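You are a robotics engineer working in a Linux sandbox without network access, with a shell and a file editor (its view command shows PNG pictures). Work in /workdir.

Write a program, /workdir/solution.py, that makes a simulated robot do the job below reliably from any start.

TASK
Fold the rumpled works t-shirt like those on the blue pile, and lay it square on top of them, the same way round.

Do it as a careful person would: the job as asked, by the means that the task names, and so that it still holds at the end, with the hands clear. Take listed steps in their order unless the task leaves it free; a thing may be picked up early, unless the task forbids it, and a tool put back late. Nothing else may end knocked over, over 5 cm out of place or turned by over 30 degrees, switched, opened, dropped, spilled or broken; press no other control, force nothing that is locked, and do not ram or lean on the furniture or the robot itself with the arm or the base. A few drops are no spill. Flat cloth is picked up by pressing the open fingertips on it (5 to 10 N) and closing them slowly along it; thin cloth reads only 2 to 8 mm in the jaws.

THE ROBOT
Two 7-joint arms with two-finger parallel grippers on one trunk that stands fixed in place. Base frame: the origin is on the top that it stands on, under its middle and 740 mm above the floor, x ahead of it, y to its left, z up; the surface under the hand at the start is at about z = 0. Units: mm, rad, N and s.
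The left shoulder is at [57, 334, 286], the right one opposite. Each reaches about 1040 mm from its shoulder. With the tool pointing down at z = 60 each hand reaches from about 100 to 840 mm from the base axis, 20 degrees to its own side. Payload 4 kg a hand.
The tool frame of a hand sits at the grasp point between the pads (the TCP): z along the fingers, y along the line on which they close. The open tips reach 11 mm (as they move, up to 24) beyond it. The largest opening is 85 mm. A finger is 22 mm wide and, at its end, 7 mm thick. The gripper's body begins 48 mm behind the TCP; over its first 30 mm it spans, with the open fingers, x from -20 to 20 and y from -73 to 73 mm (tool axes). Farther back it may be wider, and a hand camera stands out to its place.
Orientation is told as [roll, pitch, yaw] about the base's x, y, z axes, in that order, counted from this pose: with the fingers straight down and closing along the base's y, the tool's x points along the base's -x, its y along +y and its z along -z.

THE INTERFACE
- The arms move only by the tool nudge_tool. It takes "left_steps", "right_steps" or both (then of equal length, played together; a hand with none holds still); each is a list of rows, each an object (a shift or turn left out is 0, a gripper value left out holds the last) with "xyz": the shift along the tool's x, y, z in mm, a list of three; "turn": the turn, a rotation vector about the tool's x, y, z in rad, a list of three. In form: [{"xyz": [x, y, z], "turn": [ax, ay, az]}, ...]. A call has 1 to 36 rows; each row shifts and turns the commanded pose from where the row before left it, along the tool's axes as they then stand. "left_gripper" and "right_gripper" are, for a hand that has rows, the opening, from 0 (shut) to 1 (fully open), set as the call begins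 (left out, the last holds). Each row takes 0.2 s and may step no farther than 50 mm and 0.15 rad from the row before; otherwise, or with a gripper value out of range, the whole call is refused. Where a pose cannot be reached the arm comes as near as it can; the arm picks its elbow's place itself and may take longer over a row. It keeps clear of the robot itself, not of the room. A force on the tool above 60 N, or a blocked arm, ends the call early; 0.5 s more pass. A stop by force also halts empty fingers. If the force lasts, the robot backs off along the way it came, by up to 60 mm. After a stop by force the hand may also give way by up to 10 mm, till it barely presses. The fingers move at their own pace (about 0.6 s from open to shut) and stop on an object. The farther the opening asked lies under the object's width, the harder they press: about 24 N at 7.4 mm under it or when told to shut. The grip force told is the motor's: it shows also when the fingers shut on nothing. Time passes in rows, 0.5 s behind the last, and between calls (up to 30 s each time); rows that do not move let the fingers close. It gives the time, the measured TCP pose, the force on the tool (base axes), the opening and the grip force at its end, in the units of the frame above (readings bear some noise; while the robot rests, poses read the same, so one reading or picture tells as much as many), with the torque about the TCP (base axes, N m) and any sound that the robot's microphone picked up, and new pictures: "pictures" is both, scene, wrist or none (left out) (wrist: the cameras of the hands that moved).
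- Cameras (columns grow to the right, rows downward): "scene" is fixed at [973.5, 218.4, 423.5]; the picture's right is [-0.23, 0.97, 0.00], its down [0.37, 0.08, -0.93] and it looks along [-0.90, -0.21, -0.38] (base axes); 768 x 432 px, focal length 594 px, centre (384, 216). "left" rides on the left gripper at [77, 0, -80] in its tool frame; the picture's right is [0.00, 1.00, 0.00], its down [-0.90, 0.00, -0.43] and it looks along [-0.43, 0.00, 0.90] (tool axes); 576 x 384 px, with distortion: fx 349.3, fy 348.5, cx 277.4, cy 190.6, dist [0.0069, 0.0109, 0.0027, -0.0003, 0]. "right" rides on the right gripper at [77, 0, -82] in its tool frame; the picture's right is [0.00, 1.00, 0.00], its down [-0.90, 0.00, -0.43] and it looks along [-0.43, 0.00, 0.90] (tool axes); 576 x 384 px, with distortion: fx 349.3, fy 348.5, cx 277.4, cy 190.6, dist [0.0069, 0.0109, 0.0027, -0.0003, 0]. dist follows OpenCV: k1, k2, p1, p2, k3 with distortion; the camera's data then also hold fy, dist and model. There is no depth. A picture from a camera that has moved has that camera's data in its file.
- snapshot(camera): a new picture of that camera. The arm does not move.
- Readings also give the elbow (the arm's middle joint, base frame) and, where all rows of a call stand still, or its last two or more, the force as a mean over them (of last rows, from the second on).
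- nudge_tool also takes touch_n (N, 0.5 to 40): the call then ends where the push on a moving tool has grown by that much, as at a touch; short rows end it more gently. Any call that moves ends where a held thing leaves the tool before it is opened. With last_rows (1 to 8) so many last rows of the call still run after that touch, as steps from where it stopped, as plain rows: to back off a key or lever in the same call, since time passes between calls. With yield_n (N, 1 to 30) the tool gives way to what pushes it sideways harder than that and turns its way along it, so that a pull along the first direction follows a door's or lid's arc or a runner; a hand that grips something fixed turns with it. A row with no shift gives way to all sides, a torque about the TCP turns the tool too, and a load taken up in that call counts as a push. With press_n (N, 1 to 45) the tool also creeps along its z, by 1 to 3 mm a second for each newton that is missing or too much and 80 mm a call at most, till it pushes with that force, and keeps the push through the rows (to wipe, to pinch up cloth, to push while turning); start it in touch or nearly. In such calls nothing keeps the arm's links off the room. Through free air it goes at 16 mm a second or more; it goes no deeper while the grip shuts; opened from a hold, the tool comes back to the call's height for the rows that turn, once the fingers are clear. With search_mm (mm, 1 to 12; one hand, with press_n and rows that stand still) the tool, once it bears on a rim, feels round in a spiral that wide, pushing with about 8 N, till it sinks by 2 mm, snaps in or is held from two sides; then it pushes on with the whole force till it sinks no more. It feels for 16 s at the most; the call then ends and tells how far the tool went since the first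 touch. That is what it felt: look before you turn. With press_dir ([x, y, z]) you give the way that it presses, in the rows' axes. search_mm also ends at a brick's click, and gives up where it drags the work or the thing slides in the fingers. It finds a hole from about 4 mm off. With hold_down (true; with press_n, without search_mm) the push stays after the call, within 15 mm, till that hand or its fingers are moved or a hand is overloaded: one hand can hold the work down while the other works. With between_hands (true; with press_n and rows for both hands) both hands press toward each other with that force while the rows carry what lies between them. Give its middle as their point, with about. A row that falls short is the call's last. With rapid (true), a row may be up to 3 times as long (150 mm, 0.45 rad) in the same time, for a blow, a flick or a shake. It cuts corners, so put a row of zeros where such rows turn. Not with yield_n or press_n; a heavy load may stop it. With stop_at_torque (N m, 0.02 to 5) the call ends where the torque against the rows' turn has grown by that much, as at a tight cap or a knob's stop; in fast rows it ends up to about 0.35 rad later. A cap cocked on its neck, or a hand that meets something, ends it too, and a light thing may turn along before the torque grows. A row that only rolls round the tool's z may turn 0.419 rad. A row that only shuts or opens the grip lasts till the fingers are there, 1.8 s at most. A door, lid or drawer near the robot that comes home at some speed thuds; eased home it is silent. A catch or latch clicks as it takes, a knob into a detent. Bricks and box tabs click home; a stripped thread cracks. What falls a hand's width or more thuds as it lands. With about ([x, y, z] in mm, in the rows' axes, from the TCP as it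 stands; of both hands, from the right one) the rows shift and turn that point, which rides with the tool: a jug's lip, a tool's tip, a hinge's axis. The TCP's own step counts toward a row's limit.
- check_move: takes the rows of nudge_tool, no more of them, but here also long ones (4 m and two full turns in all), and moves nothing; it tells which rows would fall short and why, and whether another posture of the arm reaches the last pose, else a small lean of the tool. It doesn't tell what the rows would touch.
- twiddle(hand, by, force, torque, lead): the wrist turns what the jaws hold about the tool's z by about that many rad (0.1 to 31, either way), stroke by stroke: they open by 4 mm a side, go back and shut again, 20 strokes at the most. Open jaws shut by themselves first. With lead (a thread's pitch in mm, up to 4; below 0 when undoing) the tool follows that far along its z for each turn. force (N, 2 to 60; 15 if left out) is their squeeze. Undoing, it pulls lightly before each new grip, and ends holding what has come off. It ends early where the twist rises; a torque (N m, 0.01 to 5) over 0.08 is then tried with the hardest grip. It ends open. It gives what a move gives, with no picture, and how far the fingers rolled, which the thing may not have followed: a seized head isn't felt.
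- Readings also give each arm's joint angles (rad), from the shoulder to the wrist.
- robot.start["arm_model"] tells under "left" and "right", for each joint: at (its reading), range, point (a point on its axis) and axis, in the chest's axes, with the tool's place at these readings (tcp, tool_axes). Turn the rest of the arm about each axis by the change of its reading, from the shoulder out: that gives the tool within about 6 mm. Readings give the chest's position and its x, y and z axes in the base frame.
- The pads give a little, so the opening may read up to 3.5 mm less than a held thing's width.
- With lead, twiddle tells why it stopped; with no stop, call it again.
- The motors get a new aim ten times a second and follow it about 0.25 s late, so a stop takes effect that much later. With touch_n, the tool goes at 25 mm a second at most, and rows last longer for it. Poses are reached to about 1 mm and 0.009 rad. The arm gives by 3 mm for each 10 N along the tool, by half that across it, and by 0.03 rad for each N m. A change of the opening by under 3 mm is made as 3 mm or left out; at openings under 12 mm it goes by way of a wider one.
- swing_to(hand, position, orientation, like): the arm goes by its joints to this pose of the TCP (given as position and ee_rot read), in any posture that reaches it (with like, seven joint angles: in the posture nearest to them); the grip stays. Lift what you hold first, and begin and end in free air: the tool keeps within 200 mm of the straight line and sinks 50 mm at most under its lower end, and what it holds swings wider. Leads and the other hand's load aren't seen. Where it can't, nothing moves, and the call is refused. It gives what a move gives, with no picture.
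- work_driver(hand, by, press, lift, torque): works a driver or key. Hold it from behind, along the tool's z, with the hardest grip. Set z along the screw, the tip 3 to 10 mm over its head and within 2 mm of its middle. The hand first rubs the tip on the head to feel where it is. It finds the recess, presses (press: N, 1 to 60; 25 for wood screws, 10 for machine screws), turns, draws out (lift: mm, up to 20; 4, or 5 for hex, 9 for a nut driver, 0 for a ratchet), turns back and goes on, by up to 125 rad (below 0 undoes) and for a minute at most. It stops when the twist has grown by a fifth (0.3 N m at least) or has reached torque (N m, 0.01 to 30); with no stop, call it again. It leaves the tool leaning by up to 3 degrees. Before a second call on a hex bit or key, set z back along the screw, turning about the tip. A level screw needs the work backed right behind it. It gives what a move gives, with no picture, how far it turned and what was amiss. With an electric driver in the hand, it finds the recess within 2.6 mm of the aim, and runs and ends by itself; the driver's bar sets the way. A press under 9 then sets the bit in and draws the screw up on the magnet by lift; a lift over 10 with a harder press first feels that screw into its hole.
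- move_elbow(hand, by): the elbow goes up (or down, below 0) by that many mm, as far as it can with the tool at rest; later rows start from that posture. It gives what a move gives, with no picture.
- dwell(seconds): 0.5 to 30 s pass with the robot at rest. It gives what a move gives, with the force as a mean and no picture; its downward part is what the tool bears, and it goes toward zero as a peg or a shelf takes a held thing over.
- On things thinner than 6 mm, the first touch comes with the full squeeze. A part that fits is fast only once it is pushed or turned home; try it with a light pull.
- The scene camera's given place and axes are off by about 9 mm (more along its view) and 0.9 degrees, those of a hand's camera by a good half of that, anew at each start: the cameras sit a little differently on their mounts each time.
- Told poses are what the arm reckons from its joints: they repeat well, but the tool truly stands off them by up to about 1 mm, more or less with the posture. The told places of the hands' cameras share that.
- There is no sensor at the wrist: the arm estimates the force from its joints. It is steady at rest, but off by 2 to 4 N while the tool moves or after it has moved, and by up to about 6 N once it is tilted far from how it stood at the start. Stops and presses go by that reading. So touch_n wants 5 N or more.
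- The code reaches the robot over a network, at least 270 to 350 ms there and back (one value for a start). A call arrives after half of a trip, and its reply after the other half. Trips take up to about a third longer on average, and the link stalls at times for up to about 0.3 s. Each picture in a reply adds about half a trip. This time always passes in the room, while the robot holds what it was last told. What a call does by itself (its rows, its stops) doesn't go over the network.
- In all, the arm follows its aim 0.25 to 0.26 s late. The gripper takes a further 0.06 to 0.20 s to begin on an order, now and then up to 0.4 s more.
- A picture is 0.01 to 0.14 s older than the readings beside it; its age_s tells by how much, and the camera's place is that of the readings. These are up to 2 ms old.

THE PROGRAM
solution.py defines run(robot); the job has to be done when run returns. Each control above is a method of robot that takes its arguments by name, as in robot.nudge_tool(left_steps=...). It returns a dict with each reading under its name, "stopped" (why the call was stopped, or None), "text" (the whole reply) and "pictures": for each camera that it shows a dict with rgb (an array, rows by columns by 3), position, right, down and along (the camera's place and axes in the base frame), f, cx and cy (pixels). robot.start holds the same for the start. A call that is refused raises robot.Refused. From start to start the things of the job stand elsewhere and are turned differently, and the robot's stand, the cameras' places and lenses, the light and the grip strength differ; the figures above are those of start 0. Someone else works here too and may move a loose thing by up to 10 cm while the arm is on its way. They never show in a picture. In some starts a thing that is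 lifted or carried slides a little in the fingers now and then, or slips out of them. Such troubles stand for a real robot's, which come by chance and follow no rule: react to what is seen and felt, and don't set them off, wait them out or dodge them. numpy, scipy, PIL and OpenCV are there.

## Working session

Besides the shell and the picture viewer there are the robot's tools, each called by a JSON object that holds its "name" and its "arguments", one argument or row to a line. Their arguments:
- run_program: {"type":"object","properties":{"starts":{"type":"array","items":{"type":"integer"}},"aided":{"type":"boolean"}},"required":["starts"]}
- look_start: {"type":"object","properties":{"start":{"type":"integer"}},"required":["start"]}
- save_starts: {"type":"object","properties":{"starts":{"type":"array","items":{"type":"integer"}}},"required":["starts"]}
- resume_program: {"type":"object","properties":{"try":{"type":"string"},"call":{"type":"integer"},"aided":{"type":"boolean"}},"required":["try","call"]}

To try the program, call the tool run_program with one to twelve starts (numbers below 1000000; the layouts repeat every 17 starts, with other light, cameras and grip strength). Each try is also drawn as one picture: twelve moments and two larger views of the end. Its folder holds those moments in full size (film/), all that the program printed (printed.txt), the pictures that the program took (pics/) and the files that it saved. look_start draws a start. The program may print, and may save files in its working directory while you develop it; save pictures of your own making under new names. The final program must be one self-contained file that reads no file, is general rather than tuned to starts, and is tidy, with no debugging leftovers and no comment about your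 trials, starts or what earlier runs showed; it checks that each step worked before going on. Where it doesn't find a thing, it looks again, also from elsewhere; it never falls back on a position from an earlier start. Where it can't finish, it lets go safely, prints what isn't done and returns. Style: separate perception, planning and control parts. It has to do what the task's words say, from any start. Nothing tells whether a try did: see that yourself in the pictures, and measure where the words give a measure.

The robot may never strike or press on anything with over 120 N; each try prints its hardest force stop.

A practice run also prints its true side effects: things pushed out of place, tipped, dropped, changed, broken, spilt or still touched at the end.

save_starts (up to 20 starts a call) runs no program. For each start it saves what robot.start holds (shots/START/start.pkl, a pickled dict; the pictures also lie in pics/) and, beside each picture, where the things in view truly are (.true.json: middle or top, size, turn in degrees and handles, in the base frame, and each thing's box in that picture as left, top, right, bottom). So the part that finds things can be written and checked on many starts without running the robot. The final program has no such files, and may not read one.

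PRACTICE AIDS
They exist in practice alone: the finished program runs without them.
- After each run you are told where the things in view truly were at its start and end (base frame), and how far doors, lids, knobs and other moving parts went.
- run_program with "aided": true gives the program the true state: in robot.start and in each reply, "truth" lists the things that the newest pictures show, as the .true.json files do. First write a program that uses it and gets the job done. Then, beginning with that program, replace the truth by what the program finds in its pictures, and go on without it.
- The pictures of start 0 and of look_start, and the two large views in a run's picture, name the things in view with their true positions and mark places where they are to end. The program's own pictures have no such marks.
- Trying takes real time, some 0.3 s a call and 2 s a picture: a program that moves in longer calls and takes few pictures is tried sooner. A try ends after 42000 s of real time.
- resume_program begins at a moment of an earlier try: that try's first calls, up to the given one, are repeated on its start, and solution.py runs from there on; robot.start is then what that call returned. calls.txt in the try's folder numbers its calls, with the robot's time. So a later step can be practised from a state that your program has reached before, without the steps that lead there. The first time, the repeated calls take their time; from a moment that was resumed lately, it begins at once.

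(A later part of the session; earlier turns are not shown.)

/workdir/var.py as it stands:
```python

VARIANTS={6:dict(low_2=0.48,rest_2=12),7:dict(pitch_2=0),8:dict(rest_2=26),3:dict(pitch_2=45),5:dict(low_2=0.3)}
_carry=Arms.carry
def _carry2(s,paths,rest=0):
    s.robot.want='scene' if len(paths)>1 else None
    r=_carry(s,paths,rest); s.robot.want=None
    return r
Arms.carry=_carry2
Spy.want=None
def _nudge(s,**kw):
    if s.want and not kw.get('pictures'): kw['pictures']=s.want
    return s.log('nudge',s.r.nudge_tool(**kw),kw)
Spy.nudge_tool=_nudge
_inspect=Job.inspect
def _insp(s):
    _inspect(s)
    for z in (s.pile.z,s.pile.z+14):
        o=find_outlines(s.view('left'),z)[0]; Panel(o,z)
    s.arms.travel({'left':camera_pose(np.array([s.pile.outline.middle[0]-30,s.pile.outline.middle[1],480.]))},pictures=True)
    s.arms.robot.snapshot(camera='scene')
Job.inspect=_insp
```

View /workdir/tmp/m.png

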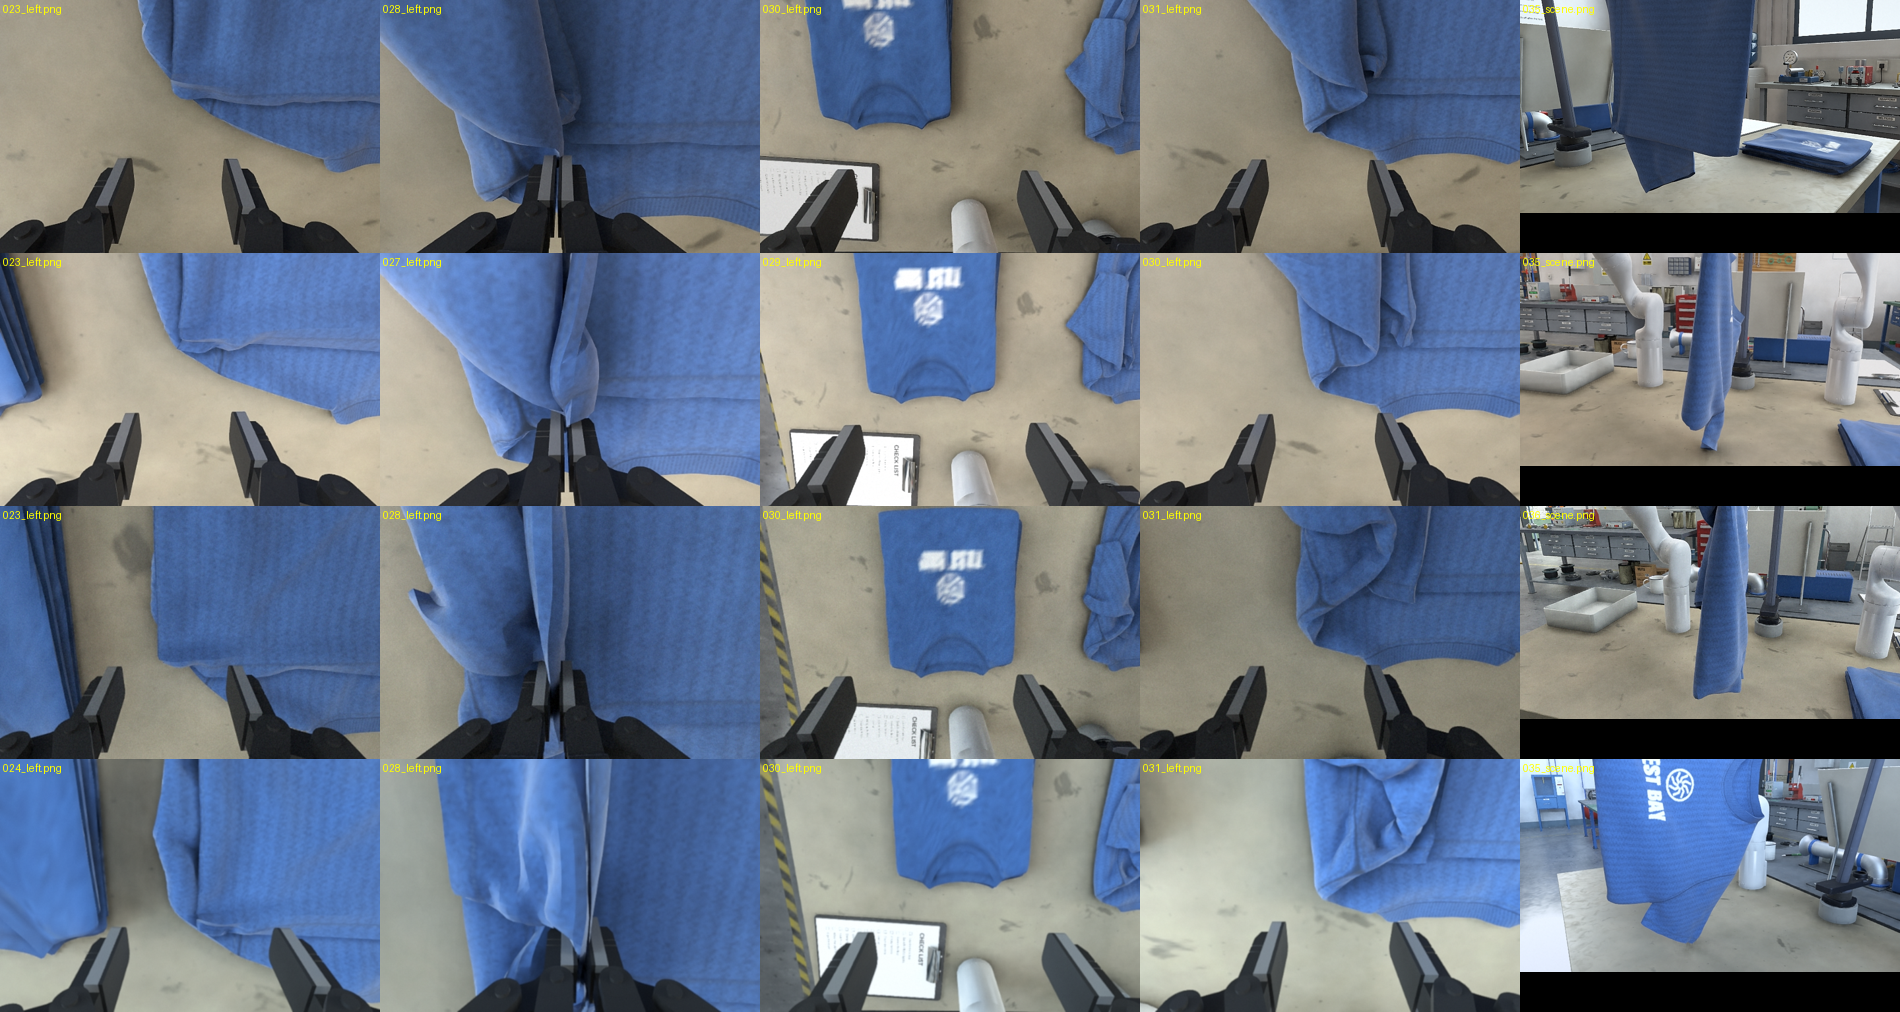

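```bash
cd /workdir && ls && cat build.sh && wc -l src/* dev.py var.py air.py && cat src/a_head.py src/b_camera.py src/c_find.py
```

```text
__pycache__
air.py
build.sh
dev.py
dry.py
dry2.py
exp8.py
exp9.py
kin.py
lib.py
mont.py
nth.sh
pics
runs
shots
sim2d.py
solution.py
src
start0
t2.py
t3.py
t_arm.py
t_cal.py
t_find.py
t_plan.py
tmp
var.py
view.py
#!/bin/bash
# build.sh [extra files...]
cd /workdir; for f in src/?_*.py; do python3 -c "import sys; print(open('$f').read().strip()+'\n\n')"; done | python3 -c "import sys; print(sys.stdin.read().strip())" > solution.py
for f in "$@"; do cat $f >> solution.py; done
python3 -c "import ast; ast.parse(open('solution.py').read())"
   47 src/a_head.py
  103 src/b_camera.py
  161 src/c_find.py
  298 src/d_plan.py
  120 src/e_control.py
  147 src/f_job.py
   56 dev.py
   21 var.py
   33 air.py
  986 total
"""Fold the rumpled t-shirt like those on the blue pile and lay it on top of them.

The neck is lifted off the hem; the shirt is hung up by the hem and draped into a half fold,
face down. It is hung up by one side and draped face up, with the other side turned under.
Hung up by that new fold, it is draped on the pile, which turns the second side under.

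Base frame throughout; mm, degrees, N and s.
"""
from dataclasses import dataclass
from itertools import combinations

import cv2
import numpy as np
from scipy.optimize import least_squares
from scipy.spatial.transform import Rotation

HANDS = ("left", "right")
SIDE = {"left": 1, "right": -1}
UP = np.array([0.0, 0.0, 1.0])

SHIRT_WIDTH = 492.0
SHIRT_LENGTH = 667.0


class Unfinished(Exception):
    """The job cannot be carried on; the text says why."""


def unit(vector):
    return np.asarray(vector, float) / np.linalg.norm(vector)


def bearing(vector):
    return float(np.degrees(np.arctan2(vector[1], vector[0])))


def direction(angle):
    return np.array([np.cos(np.radians(angle)), np.sin(np.radians(angle))])


def leftward(vector):
    return np.array([-vector[1], vector[0]])


def at_height(point, z):
    return np.array([point[0], point[1], z], float)


# ======================================================================================
# Perception
# ======================================================================================

CELL = 2.0
MAP_X = np.arange(50.0, 800.0, CELL)
MAP_Y = np.arange(-640.0, 800.0, CELL)
MAP = np.stack(np.meshgrid(MAP_X, MAP_Y, indexing="ij"), -1)
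BLUE = 0.14


def map_points(cells):
    """Base x, y of map cells given as (column, row)."""
    cells = np.reshape(cells, (-1, 2))
    return np.c_[MAP_X[0] + CELL * cells[:, 1], MAP_Y[0] + CELL * cells[:, 0]]


def blueness(rgb):
    rgb = rgb.astype(np.float32)
    return (rgb[..., 2] - rgb[..., 0]) / (rgb[..., 2] + rgb[..., 0] + 20)


class View:
    """A picture of a hand camera, with the error of the camera's mount taken out."""

    def __init__(self, picture, mount=np.zeros(6)):
        told = np.array([picture["right"], picture["down"], picture["along"]], float).T
        self.picture = picture
        self.axes = told @ Rotation.from_rotvec(mount[:3]).as_matrix()
        self.origin = np.asarray(picture["position"], float) + told @ mount[3:]

    def overhead(self, z):
        """The picture thrown onto the map at height z, and the cells that it truly shows."""
        picture = self.picture
        local = (np.dstack([MAP, np.full(MAP.shape[:2], z)]) - self.origin) @ self.axes
        depth = np.maximum(local[..., 2], 1.0)
        x, y = np.clip(local[..., 0] / depth, -2, 2), np.clip(local[..., 1] / depth, -2, 2)
        k1, k2, p1, p2, k3 = picture.get("dist", np.zeros(5))
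        r = x * x + y * y
        gain = 1 + r * (k1 + r * (k2 + r * k3))
        column = picture["cx"] + picture["f"] * (x * gain + 2 * p1 * x * y + p2 * (r + 2 * x * x))
        row = picture["cy"] + picture.get("fy", picture["f"]) * (y * gain + p1 * (r + 2 * y * y) + 2 * p2 * x * y)
        rows, columns = picture["rgb"].shape[:2]
        fingers = (y > 0.13) & (np.abs(x) > 0.27)
        seen = (column > 1) & (column < columns - 2) & (row > 1) & (row < rows - 2) & (r < 1.2) & ~fingers
        rgb = cv2.remap(picture["rgb"], column.astype(np.float32), row.astype(np.float32), cv2.INTER_LINEAR)
        return rgb, seen


def detail(rgb):
    """Fine structure of a picture, freed of grain and of the light's slow changes."""
    grey = np.log(rgb.astype(np.float32).mean(2) + 10)
    return cv2.GaussianBlur(grey, (0, 0), 1.2) - cv2.GaussianBlur(grey, (0, 0), 6)


def shared_marks(first, second):
    """Marks found in both of two overhead pictures: their places in each, and if they are on cloth."""
    grey = [np.clip(128 + 500 * detail(rgb), 0, 255).astype(np.uint8) for rgb, _ in (first, second)]
    common = cv2.erode((first[1] & second[1]).astype(np.uint8), np.ones((25, 25), np.uint8))
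    marks = cv2.goodFeaturesToTrack(grey[0], 150, 0.01, 8, mask=common, blockSize=7)
    if marks is None:
        return np.zeros((0, 2)), np.zeros((0, 2)), np.zeros(0, bool)
    flow = dict(winSize=(21, 21), maxLevel=2)
    there, found, _ = cv2.calcOpticalFlowPyrLK(grey[0], grey[1], marks, None, **flow)
    back, returned, _ = cv2.calcOpticalFlowPyrLK(grey[1], grey[0], there, None, **flow)
    good = (found & returned).ravel().astype(bool) & (np.linalg.norm(back - marks, axis=2).ravel() < 0.5)
    cloth = cv2.dilate((blueness(first[0]) > BLUE).astype(np.uint8), np.ones((31, 31), np.uint8))
    cells = marks[good, 0].astype(int)
    return map_points(marks[good]), map_points(there[good]), cloth[cells[:, 1], cells[:, 0]] > 0


def calibrate(pictures):
    """The turn and shift of a camera on its mount that make its pictures agree with each other."""
    mount = np.zeros(6)
    spread = np.array([0.008] * 3 + [5.0] * 3)
    for softness in (3.0, 1.0, 1.0):
        views = [View(picture, mount) for picture in pictures]
        maps = [view.overhead(10.0) for view in views]
        pairs = []
        for i, j in combinations(range(len(views)), 2):
            here, there, on_cloth = shared_marks(maps[i], maps[j])
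            rays = [(np.c_[points, np.full(len(points), 10.0)] - views[k].origin) @ views[k].axes
                    for k, points in ((i, here), (j, there))]
            pairs.append((i, j, rays, np.where(on_cloth, 20.0, 0.0), np.where(on_cloth, 20.0, 0.5)))

        def misfit(scaled):
            tried = [View(picture, scaled * spread) for picture in pictures]
            errors = [scaled]
            for i, j, rays, height, leeway in pairs:
                slopes, hits = [], []
                for view, local in zip((tried[i], tried[j]), rays):
                    ray = local @ view.axes.T
                    slopes.append(ray[:, :2] / ray[:, 2:])
                    hits.append(view.origin[:2] + slopes[-1] * (height - view.origin[2])[:, None])
                gap, parallax = hits[0] - hits[1], (slopes[0] - slopes[1]) * leeway[:, None]
                lift = (gap * parallax).sum(1) / (1 + (parallax ** 2).sum(1))
                errors += [(gap - parallax * lift[:, None]).ravel(), lift]
            return np.concatenate(errors)

        mount = least_squares(misfit, mount / spread, loss="cauchy", f_scale=softness).x * spread
    return mount


class Outline:
    """The border of a patch of blue cloth on the map."""

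    def __init__(self, mask, seen, rgb):
        border = max(cv2.findContours(mask, cv2.RETR_EXTERNAL, cv2.CHAIN_APPROX_NONE)[0], key=len)
        self.points = map_points(border)
        self.mask = cv2.fillPoly(np.zeros_like(mask), [border], 1) > 0
        self.area = self.mask.sum() * CELL ** 2
        self.middle = MAP[self.mask].mean(0)
        self.fullness = self.area / np.prod(cv2.minAreaRect(self.points.astype(np.float32))[1])
        self.whole = bool(seen[cv2.dilate(mask, np.ones((5, 5), np.uint8)) > 0].all())
        inner = cv2.erode(self.mask.astype(np.uint8), np.ones((9, 9), np.uint8)) > 0
        red = rgb[..., 0].astype(float)
        white = MAP[inner & (blueness(rgb) < 1.5 * BLUE) & (red > 1.7 * np.median(red[self.mask]))]
        self.logo = white.mean(0) if len(white) > 200 else None


def find_outlines(view, z, without=None):
    """All patches of blue cloth large enough for a shirt, the largest first."""
    rgb, seen = view.overhead(z)
    blue = (blueness(cv2.GaussianBlur(rgb, (0, 0), 0.6)) > BLUE) & seen
    if without is not None:
        blue &= ~without
    count, labels, stats, _ = cv2.connectedComponentsWithStats(cv2.medianBlur(blue.astype(np.uint8), 3))
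    large = [i for i in range(1, count) if stats[i, cv2.CC_STAT_AREA] * CELL ** 2 > 30000]
    return sorted((Outline((labels == i).astype(np.uint8), seen, rgb) for i in large), key=lambda o: -o.area)


def fit_line(points):
    """A point on the line through the points, its direction, and their scatter about it."""
    middle = points.mean(0)
    _, spread, axes = np.linalg.svd(points - middle, full_matrices=False)
    return middle, axes[0], spread[1] / np.sqrt(len(points))


class Panel:
    """A folded shirt with its collar toward the robot, in its own axes: along it and across, to the left."""

    def __init__(self, outline, z):
        self.outline, self.z = outline, z
        self.axes = np.eye(2)
        for _ in range(3):
            along, across = self.local(outline.points).T
            far = across[along > along.max() - 50]
            rim = (along > along.max() - 50) & (np.abs(across - (far.min() + far.max()) / 2) < 0.38 * np.ptp(far))
            line = fit_line(outline.points[rim])[1]
            self.axes = np.array([-leftward(line), line]) * np.sign(line[1])
        self.points = self.local(outline.points)
        self.heading = bearing(self.axes[0])
        self.fold = float(np.median(self.points[rim, 0]))
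        self.collar = float(self.points[:, 0].min())
        self.length = self.fold - self.collar
        self.left, self.right = (self.edge(side, self.fold - 40, 15) for side in (1, -1))
        self.width = self.left - self.right
        tips = self.points[self.points[:, 0] < self.collar + 16, 1]
        self.neck = (tips.min() + tips.max()) / 2

    def local(self, points):
        return np.asarray(points) @ self.axes.T

    def place(self, along, across):
        return np.array([along, across]) @ self.axes

    def edge(self, side, along, band=8.0):
        """How far the cloth reaches to the left (side 1) or right (-1), as a mean over a band."""
        reach = [np.max(side * self.points[np.abs(self.points[:, 0] - at) <= CELL, 1], initial=-np.inf)
                 for at in np.arange(along - band, along + band + 1, CELL)]
        if not np.isfinite(np.median(reach)):
            raise Unfinished("the shirt does not lie as a fold should")
        return side * float(np.median(reach))

    def footprint(self, margin):
        return cv2.distanceTransform((~self.outline.mask).astype(np.uint8), cv2.DIST_L2, 3) * CELL <= margin


def surface_height(main, others, outline):
    """The height at which the pictures agree best on what lies within an outline."""
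    region = cv2.erode(outline.mask.astype(np.uint8), np.ones((31, 31), np.uint8)) > 0
    heights = np.arange(9.0, 100.0, 3.0)
    agreement = []
    for z in heights:
        first = detail(main.overhead(z)[0])
        maps = [view.overhead(z) for view in others]
        agreement.append(sum(np.sum((first * detail(rgb))[region & seen]) for rgb, seen in maps))
    return float(heights[np.argmax(agreement)])


def find_pile(view, z):
    """The outline that is a square stack of folded shirts with the print up, or None."""
    stacks = [o for o in find_outlines(view, z) if o.fullness > 0.85 and o.logo is not None]
    return max(stacks, key=lambda o: o.fullness, default=None)


@dataclass
class Hem:
    corners: dict           # hand -> the corner on its side
    across: np.ndarray      # from the right corner to the left one
    width: float


def square_corners(outline):
    """Corners of an outline where two straight edges meet about squarely: (place, its two edges, fault)."""
    points, reach = outline.points, 22
    found = []
    for i in range(len(points)):
        ends = points[i - reach] - points[i], points[(i + reach) % len(points)] - points[i]
        if abs(ends[0] @ ends[1]) >= 0.5 * np.linalg.norm(ends[0]) * np.linalg.norm(ends[1]):
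            continue
        lines = [fit_line(points[(i + sign * np.arange(4, reach + 1)) % len(points)]) for sign in (-1, 1)]
        edges = [line if line @ end > 0 else -line for (_, line, _), end in zip(lines, ends)]
        if abs(edges[0] @ edges[1]) > 0.55:
            continue
        place = lines[0][0] + edges[0] * np.linalg.solve(np.array(edges).T, lines[1][0] - lines[0][0])[0]
        inside = np.round((place + 12 * (edges[0] + edges[1]) - MAP[0, 0]) / CELL).astype(int)
        inside = np.clip(inside, 0, np.array(MAP.shape[:2]) - 1)
        if np.linalg.norm(place - points[i]) < 8 and outline.mask[tuple(inside)]:
            found.append((place, edges, lines[0][2] + lines[1][2] + 4 * abs(edges[0] @ edges[1])))
    corners = []
    for corner in sorted(found, key=lambda c: c[2]):
        if all(np.linalg.norm(corner[0] - other[0]) > 25 for other in corners):
            corners.append(corner)
    return corners


def find_hem(outline):
    """The hem: two square corners a shirt's width apart whose edges point at each other."""
    best, least = None, 12.0
    for pair in combinations(square_corners(outline), 2):
        left, right = sorted(pair, key=lambda corner: -corner[0][1])
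        width = np.linalg.norm(left[0] - right[0])
        across = (left[0] - right[0]) / width
        away = -leftward(across)
        fault = abs(width - SHIRT_WIDTH) / 10 + left[2] + right[2]
        for hand, (_, edges, _) in (("left", left), ("right", right)):
            rim, seam = sorted(edges, key=lambda edge: SIDE[hand] * edge @ across)
            fault += 6 * np.linalg.norm(SIDE[hand] * rim + across) + 3 * np.linalg.norm(seam - away)
        if fault < least:
            best, least = Hem({"left": left[0], "right": right[0]}, across, width), fault
    return best


def find_neck(outline, hem):
    """The left rim of the bunch that lies out over the hem, a little in from its tip; None if the hem is free."""
    beyond = (outline.points - hem.corners["left"]) @ leftward(hem.across)
    if beyond.max() < 35:
        return None
    rim = outline.points[np.abs(beyond - max(beyond.max() - 50, 20)) < 6]
    return rim[np.argmax(rim @ hem.across)]


def still_there(view, outline, point, z):
    """Whether a close picture shows the cloth round a point where the outline has it."""
    rgb, seen = view.overhead(z)
    blue = blueness(rgb) > BLUE
    lit = rgb.mean(2) > 0.6 * np.median(rgb.mean(2)[seen])
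    depth = [cv2.distanceTransform(m.astype(np.uint8), cv2.DIST_L2, 3) * CELL for m in (outline.mask, ~outline.mask)]
    close = seen & (np.linalg.norm(MAP - point, axis=2) < 70)
    wrong = (blue & (depth[1] > 14)) | (~blue & lit & (depth[0] > 14))
    return np.sum(wrong & close) < 0.06 * max(close.sum(), 1)
```

```bash
cd /workdir && cat src/d_plan.py
```

```text
# ======================================================================================
# Planning
#
# A pose is (x, y, z, yaw, pitch, twist). Its place is that of the tip: the point beyond the
# fingers at which held cloth has bent away from them. Pitch leans the fingers along their
# closing line, toward yaw + 90; twist leans them about that line, toward yaw.
# ======================================================================================

TIP = 38.0
FINGERS_DOWN = Rotation.from_matrix(np.diag([-1.0, 1.0, -1.0]))
SHOULDER = {hand: np.array([57.0, 334.0 * SIDE[hand], 286.0]) for hand in HANDS}
UPPER_ARM, FOREARM, WRIST_TO_TIP = 421.0, 314.0, 309.0 + TIP
CAMERA_PLACE, CAMERA_TILT = np.array([77.0, 0.0, -81.0 - TIP]), 25.5

HELD = 35.0         # of a hanging sheet, this much lies between its held edge and the tips
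SETTLES = 45.0      # let go, that edge falls this far beyond the tips
BEND = 11.0         # a fold takes up this much cloth
SLEEVE = 170.0      # a sleeve hangs this far under the shirt's side


def rotation(poses):
    return Rotation.from_euler("ZXY", np.asarray(poses)[..., 3:] * [1, 1, -1], degrees=True) * FINGERS_DOWN


def tool_centre(poses):
    return np.asarray(poses)[..., :3] - TIP * pointing(poses)


def pose_at(point, z, yaw=180.0):
    return np.array([point[0], point[1], z, yaw, 0.0, 0.0])


def raised(pose, by):
    return pose + np.r_[UP * by, 0, 0, 0]


def camera_pose(place, yaw=180.0, tilt=0.0):
    """The pose that puts the hand's camera at a place, looking down; tilt turns its view toward the fingers."""
    angles = [yaw, 0.0, tilt - CAMERA_TILT]
    return np.r_[place - rotation(np.r_[0, 0, 0, angles]).apply(CAMERA_PLACE), angles]


def viewpoint(middle, height=670.0):
    """A pose from which a shirt shows whole, clear of the fingers, with the wrist clear of the trunk."""
    aim = middle[0] - 105
    x = max(aim, 320.0)
    return camera_pose(np.array([x, middle[1], height]), tilt=np.degrees(np.arctan2(x - aim, height)))


def pointing(poses):
    yaw, pitch, twist = np.radians(np.asarray(poses)[..., 3:]).T
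    ahead, aside = np.sin(twist), np.cos(twist) * np.sin(pitch)
    return np.stack([ahead * np.cos(yaw) - aside * np.sin(yaw), ahead * np.sin(yaw) + aside * np.cos(yaw),
                     -np.cos(twist) * np.cos(pitch)], -1)


def strain(hand, poses, leeway=0.0):
    """By how much poses overstretch the arm, fold it too tightly or overbend its wrist."""
    fingers = pointing(poses)
    wrist = np.asarray(poses)[..., :3] - WRIST_TO_TIP * fingers - SHOULDER[hand]
    span = np.linalg.norm(wrist, axis=-1)
    relief = np.arccos(np.clip((span ** 2 + FOREARM ** 2 - UPPER_ARM ** 2) / (2 * span * FOREARM), -1, 1))
    bend = np.arccos(np.clip((wrist * fingers).sum(-1) / span, -1, 1)) - relief
    return np.maximum(np.abs(span - 498) - 214 - leeway, 0) + 200 * np.maximum(bend - 1.75, 0)


def posture(hand, pose):
    """Joint angles, roughly, that reach a pose with the elbow up and no joint near its end."""
    wrist = pose[:3] - WRIST_TO_TIP * pointing(pose) - SHOULDER[hand]
    span = min(np.linalg.norm(wrist), UPPER_ARM + FOREARM - 1)
    turn = -SIDE[hand] * np.radians(bearing(wrist))
    lean = np.arctan2(np.hypot(*wrist[:2]), wrist[2]) - np.arccos((span ** 2 + UPPER_ARM ** 2 - FOREARM ** 2) / (2 * span * UPPER_ARM))
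    elbow = np.arccos((span ** 2 - UPPER_ARM ** 2 - FOREARM ** 2) / (2 * UPPER_ARM * FOREARM))
    roll = -SIDE[hand] * np.radians(pose[3] - 180) - turn
    return np.clip([turn, lean, 0, elbow, 0, min(np.pi - lean - elbow, 1.9), roll], -3, 3).tolist()


def arm_points(hand, poses):
    """Points along the arm and the hand for each pose, with the elbow up."""
    wrist = poses[:, :3] - WRIST_TO_TIP * pointing(poses)
    span = np.linalg.norm(wrist - SHOULDER[hand], axis=1)[:, None]
    out = (wrist - SHOULDER[hand]) / span
    up = (UP - out * out[:, 2:]) / np.sqrt(1 - out[:, 2:] ** 2)
    along = np.minimum((span ** 2 + UPPER_ARM ** 2 - FOREARM ** 2) / (2 * span), UPPER_ARM)
    elbow = SHOULDER[hand] + out * along + up * np.sqrt(UPPER_ARM ** 2 - along ** 2)
    joints = [SHOULDER[hand] + 0 * wrist, elbow, wrist, tool_centre(poses)]
    return np.concatenate([np.linspace(a, b, 6, endpoint=False) for a, b in zip(joints, joints[1:])])


def crowding(paths):
    """By how much the arms come too near each other, pose by pose."""
    left, right = (arm_points(hand, paths[hand]) for hand in HANDS)
    return np.maximum(TUNE["clear"] - np.sqrt(((left[:, None] - right) ** 2).sum(-1).min((0, 1))), 0)


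def routes(starts, tips, yaw, pitch):
    """Poses through each hand's tips, in step with the other's, that end at a given yaw and pitch.

    The hands lean smoothly, and no more than the reach of their arms and the room between them need.
    """
    corners = np.array([np.vstack([starts[hand][:3], tips[hand]]) for hand in tips]).swapaxes(0, 1)
    places = np.concatenate([np.linspace(a, b, 2 + int(np.linalg.norm(b - a, axis=1).max() / 50))[1:]
                             for a, b in zip(corners, corners[1:])])
    legs = np.linalg.norm(np.diff(np.concatenate([corners[:1], places]), axis=0), axis=2).max(1) + 5
    turned = np.minimum(np.cumsum(legs) / min(legs.sum(), 500), 1)
    upright = {hand: np.c_[places[:, i], starts[hand][3] + (yaw[hand] - starts[hand][3]) * turned]
               for i, hand in enumerate(tips)}

    def paths(leans):
        return {hand: np.c_[upright[hand], lean] for hand, lean in zip(tips, leans.reshape(len(tips), -1, 2))}

    def misfit(leans, together):
        tried = paths(leans)
        errors = [crowding(tried) / 5] if together else []
        for hand, poses in tried.items():
            change = np.diff(np.vstack([starts[hand][4:], poses[:, 4:]]), axis=0) * np.sqrt(50 / legs)[:, None]
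            errors += [poses[:, 4] / 45, poses[:, 5] / 12, change.ravel() / 5, strain(hand, poses) / 2,
                       (poses[-1:, 4] - pitch[hand]) / 4]
        return np.concatenate(errors)

    guess = []
    for hand, poses in upright.items():
        sideways = ((poses[:, :2] - SHOULDER[hand][:2]) * direction(poses[:, 3] + 90).T).sum(1)
        guess.append(np.c_[np.degrees(np.arctan2(sideways, 400)), np.zeros(len(poses))])
    leans = np.ravel(guess)
    for together in (False, True)[:len(tips)]:
        leans = least_squares(misfit, leans, args=(together,), ftol=1e-3, max_nfev=60).x
    return paths(leans)


def timed(paths, step, ramp):
    """Paths of equal length, cut into rows of 0.2 s that ease in and out and keep within a row's limits."""
    needs = []
    for path in paths.values():
        turns = rotation(path)
        needs += [np.linalg.norm(np.diff(path[:, :3], axis=0), axis=1) / step,
                  np.linalg.norm(np.diff(tool_centre(path), axis=0), axis=1) / 48.5,
                  (turns[:-1].inv() * turns[1:]).magnitude() / 0.143]
    clock = np.r_[0, np.cumsum(np.max(needs, axis=0) + 1e-6)]
    speeds = np.zeros(0)
    while speeds.sum() < clock[-1]:
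        row = np.arange(1, len(speeds) + 2)
        speeds = np.minimum(1, np.minimum(row, row[::-1]) / ramp)
    times = np.cumsum(speeds) / speeds.sum() * clock[-1]
    return {hand: np.array([np.interp(times, clock, column) for column in path.T]).T for hand, path in paths.items()}


def finger_reach(opening):
    """How far the ends of the fingers lie beyond the tool's centre."""
    return float(np.interp(opening, [0, 16, 30, 43, 50, 60, 70, 85], [24, 23.8, 23, 21.5, 20.3, 18.3, 15.8, 11]))


@dataclass
class Grip:
    """A pinch: the open fingers press on the cloth and rise as they shut, so that they stay at its level."""
    point: np.ndarray
    yaw: float
    opening: float
    level: float
    rises: bool = True

    def pose(self, hand):
        for twist in sorted(range(-36, 37, 2), key=abs):
            pose = np.r_[self.point + direction(self.yaw) * np.clip(twist / 2, -6, 6),
                         self.level + 11 * abs(np.sin(np.radians(twist))), self.yaw, 0, twist]
            pose[:3] += (TIP - finger_reach(self.opening)) * pointing(pose)
            if not strain(hand, pose, leeway=10):
                return pose
        raise Unfinished(f"the {hand} hand cannot reach its place on the shirt")

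    def above(self, hand, height):
        pose = raised(self.pose(hand), height)
        return routes({hand: pose}, {hand: pose[:3]}, {hand: pose[3]}, {hand: 0})[hand][-1]

    def shutting(self, hand):
        pose = self.pose(hand)
        rise = np.r_[-pointing(pose) * (22.3 - finger_reach(self.opening)) * self.rises, 0, 0, 0]
        return pose + np.linspace(0, 1, 4)[:, None] * rise


def level_for(plies):
    return 0.9 * plies - 1.1


def neck_grip(rim, hem):
    return {"right": Grip(rim - 35 * hem.across, 90 + bearing(hem.across), 85, 19, rises=False)}


def hem_grips(hem):
    away = -leftward(hem.across)
    return {hand: Grip(hem.corners[hand] - SIDE[hand] * 17 * hem.across + 14 * away,
                       180 - SIDE[hand] * 90 + bearing(away), 50, level_for(2)) for hand in HANDS}


def side_grips(sheet):
    """At the right side of the half fold: by the shoulder, with the rolled sleeve, and at the fold."""
    near = sheet.collar + 128
    inner = sheet.right + 38
    opening = float(np.clip(inner - sheet.edge(-1, near) + 12, 50, 85))
    return {"left": Grip(sheet.place(near, inner - opening / 2), 180 + sheet.heading, opening, level_for(4)),
            "right": Grip(sheet.place(sheet.fold - 28, inner - 25), 180 + sheet.heading, 50, level_for(4))}


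def fold_grips(sheet, floor=0.0):
    """At the right edge, where the first side has been turned under."""
    return {hand: Grip(sheet.place(along, sheet.edge(-1, along) + 16), 180 + sheet.heading, 56, floor + level_for(8))
            for hand, along in (("right", sheet.collar + 92), ("left", sheet.fold - 35))}


def drape(hang, top, lead, run_up, lag, over, low, rest):
    """The way of the tips, as (distance, height), that lays a hanging sheet down and doubles it back.

    The fold comes to lie at distance 0 and the tips end at -top. The free end trails them by `lag`
    as it lands, and stays there; the rest is laid down at 45 degrees, out and back.
    """
    touch = lag - (hang - top - BEND - 4)
    turn = max(over, touch)
    start = [(touch - lead - run_up, hang + lead)] if run_up else []
    return np.array(start + [(touch - lead, hang + lead), (turn, hang - turn + touch), (turn - 15, top + 10),
                             (-0.6 * top, low * top), (-top, rest)])


def spread_out(way, onward, anchors, floor=0.0):
    """The tips of each hand for a drape, given where each one's line crosses the fold."""
    return {hand: np.c_[anchor + np.outer(way[:, 0], onward), floor + way[:, 1]] for hand, anchor in anchors.items()}


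def folded_size(pile):
    """Length and width to fold to; the thickness of the cloth at the folds is allowed for."""
    return pile.length + 6, pile.width + 3


@dataclass
class Lay:
    """A sheet's way from the pinch: up till it hangs free, and then down in a drape."""
    lift: dict
    drape: dict
    away: np.ndarray


def plan_lay(grips, hoist, tips, yaw, pitch):
    starts = {hand: grip.shutting(hand)[-1] for hand, grip in grips.items()}
    ways = {hand: np.vstack([starts[hand][:3] + 60 * UP, hoist[hand], tips[hand]]) for hand in grips}
    paths = routes(starts, ways, yaw, pitch)
    hand = next(iter(grips))
    hanging = 1 + int(np.argmin(np.linalg.norm(paths[hand][:, :3] - tips[hand][0], axis=1)))
    return Lay({h: path[:hanging] for h, path in paths.items()}, {h: path[hanging:] for h, path in paths.items()},
               8 * unit((tips[hand][-1] - tips[hand][-2])[:2]))


def plan_half_fold(grips, pile):
    length = folded_size(pile)[0]
    fold = min(585.0, pile.place(pile.fold, pile.neck)[0] + 14)
    middle = min(-50.0, pile.outline.points[:, 1].min() - 305)
    span = np.linalg.norm(grips["left"].point - grips["right"].point) - 3
    anchors = {hand: np.array([fold, middle + SIDE[hand] * span / 2]) for hand in HANDS}
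    hang = SHIRT_LENGTH - 26
    way = drape(hang, hang - length - BEND - 4, lead=57, run_up=0, lag=TUNE["lag_h"], over=30, low=0.48, rest=5)
    hoist = spread_out(np.array([(390 - fold, 365), (400 - fold, way[0, 1])]), direction(0), anchors)
    return plan_lay(grips, hoist, spread_out(way, direction(0), anchors), {"left": 90, "right": 270}, {"left": 0, "right": 0})


def peeling(grips, tips):
    """A point halfway up for each hand: the sheet is peeled off the table rather than dragged over it."""
    return {hand: at_height(grip.point + 0.4 * (tips[hand][0, :2] - grip.point), 0.55 * tips[hand][0, 2])
            for hand, grip in grips.items()}


def plan_first_side(sheet, grips, pile):
    flap = (sheet.width - folded_size(pile)[1]) / 2 - BEND
    hang = sheet.width - HELD
    top = hang - flap - BEND - 4
    fold = min(-195.0, pile.outline.points[:, 1].min() - 35 - SETTLES - top)
    way = drape(hang, top, lead=SLEEVE, run_up=TUNE["run_1"], lag=TUNE["lag_1"], over=10, low=0.48, rest=8)
    shift = min(sheet.place(sheet.fold, sheet.neck)[0], pile.place(pile.fold, pile.neck)[0] + 14) - sheet.fold
    anchors = {hand: np.array([sheet.local(grip.point)[0] + shift, fold]) for hand, grip in grips.items()}
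    tips = spread_out(way, direction(-90), anchors)
    return plan_lay(grips, peeling(grips, tips), tips, dict.fromkeys(HANDS, 180), dict.fromkeys(HANDS, 0))


def plan_last_drape(sheet, grips, pile):
    width = folded_size(pile)[1] / 2 + sheet.local(sheet.outline.logo)[1] - sheet.right
    way = drape(sheet.width - HELD, width - SETTLES, lead=SLEEVE, run_up=TUNE["run_2"], lag=TUNE["lag_2"], over=0,
                low=TUNE["low_2"], rest=TUNE["rest_2"])
    shift = (pile.collar + pile.fold - sheet.collar - sheet.fold) / 2
    anchors = {hand: pile.place(sheet.local(grip.point)[0] + shift, (pile.left + pile.right + width) / 2)
               for hand, grip in grips.items()}
    tips = spread_out(way, pile.axes[1], anchors, pile.z + 6)
    return plan_lay(grips, peeling(grips, tips), tips, dict.fromkeys(HANDS, 180 + pile.heading), dict.fromkeys(HANDS, -TUNE["pitch_2"]))


def plan_neck(grip, hem):
    start = grip.shutting("right")[-1]
    away = -leftward(hem.across)
    tips = [at_height(grip.point + away * by, z) for by, z in ((60, 92), (180, 127), (290, 85))]
    return routes({"right": start}, {"right": tips}, {"right": grip.yaw}, {"right": 0})
```

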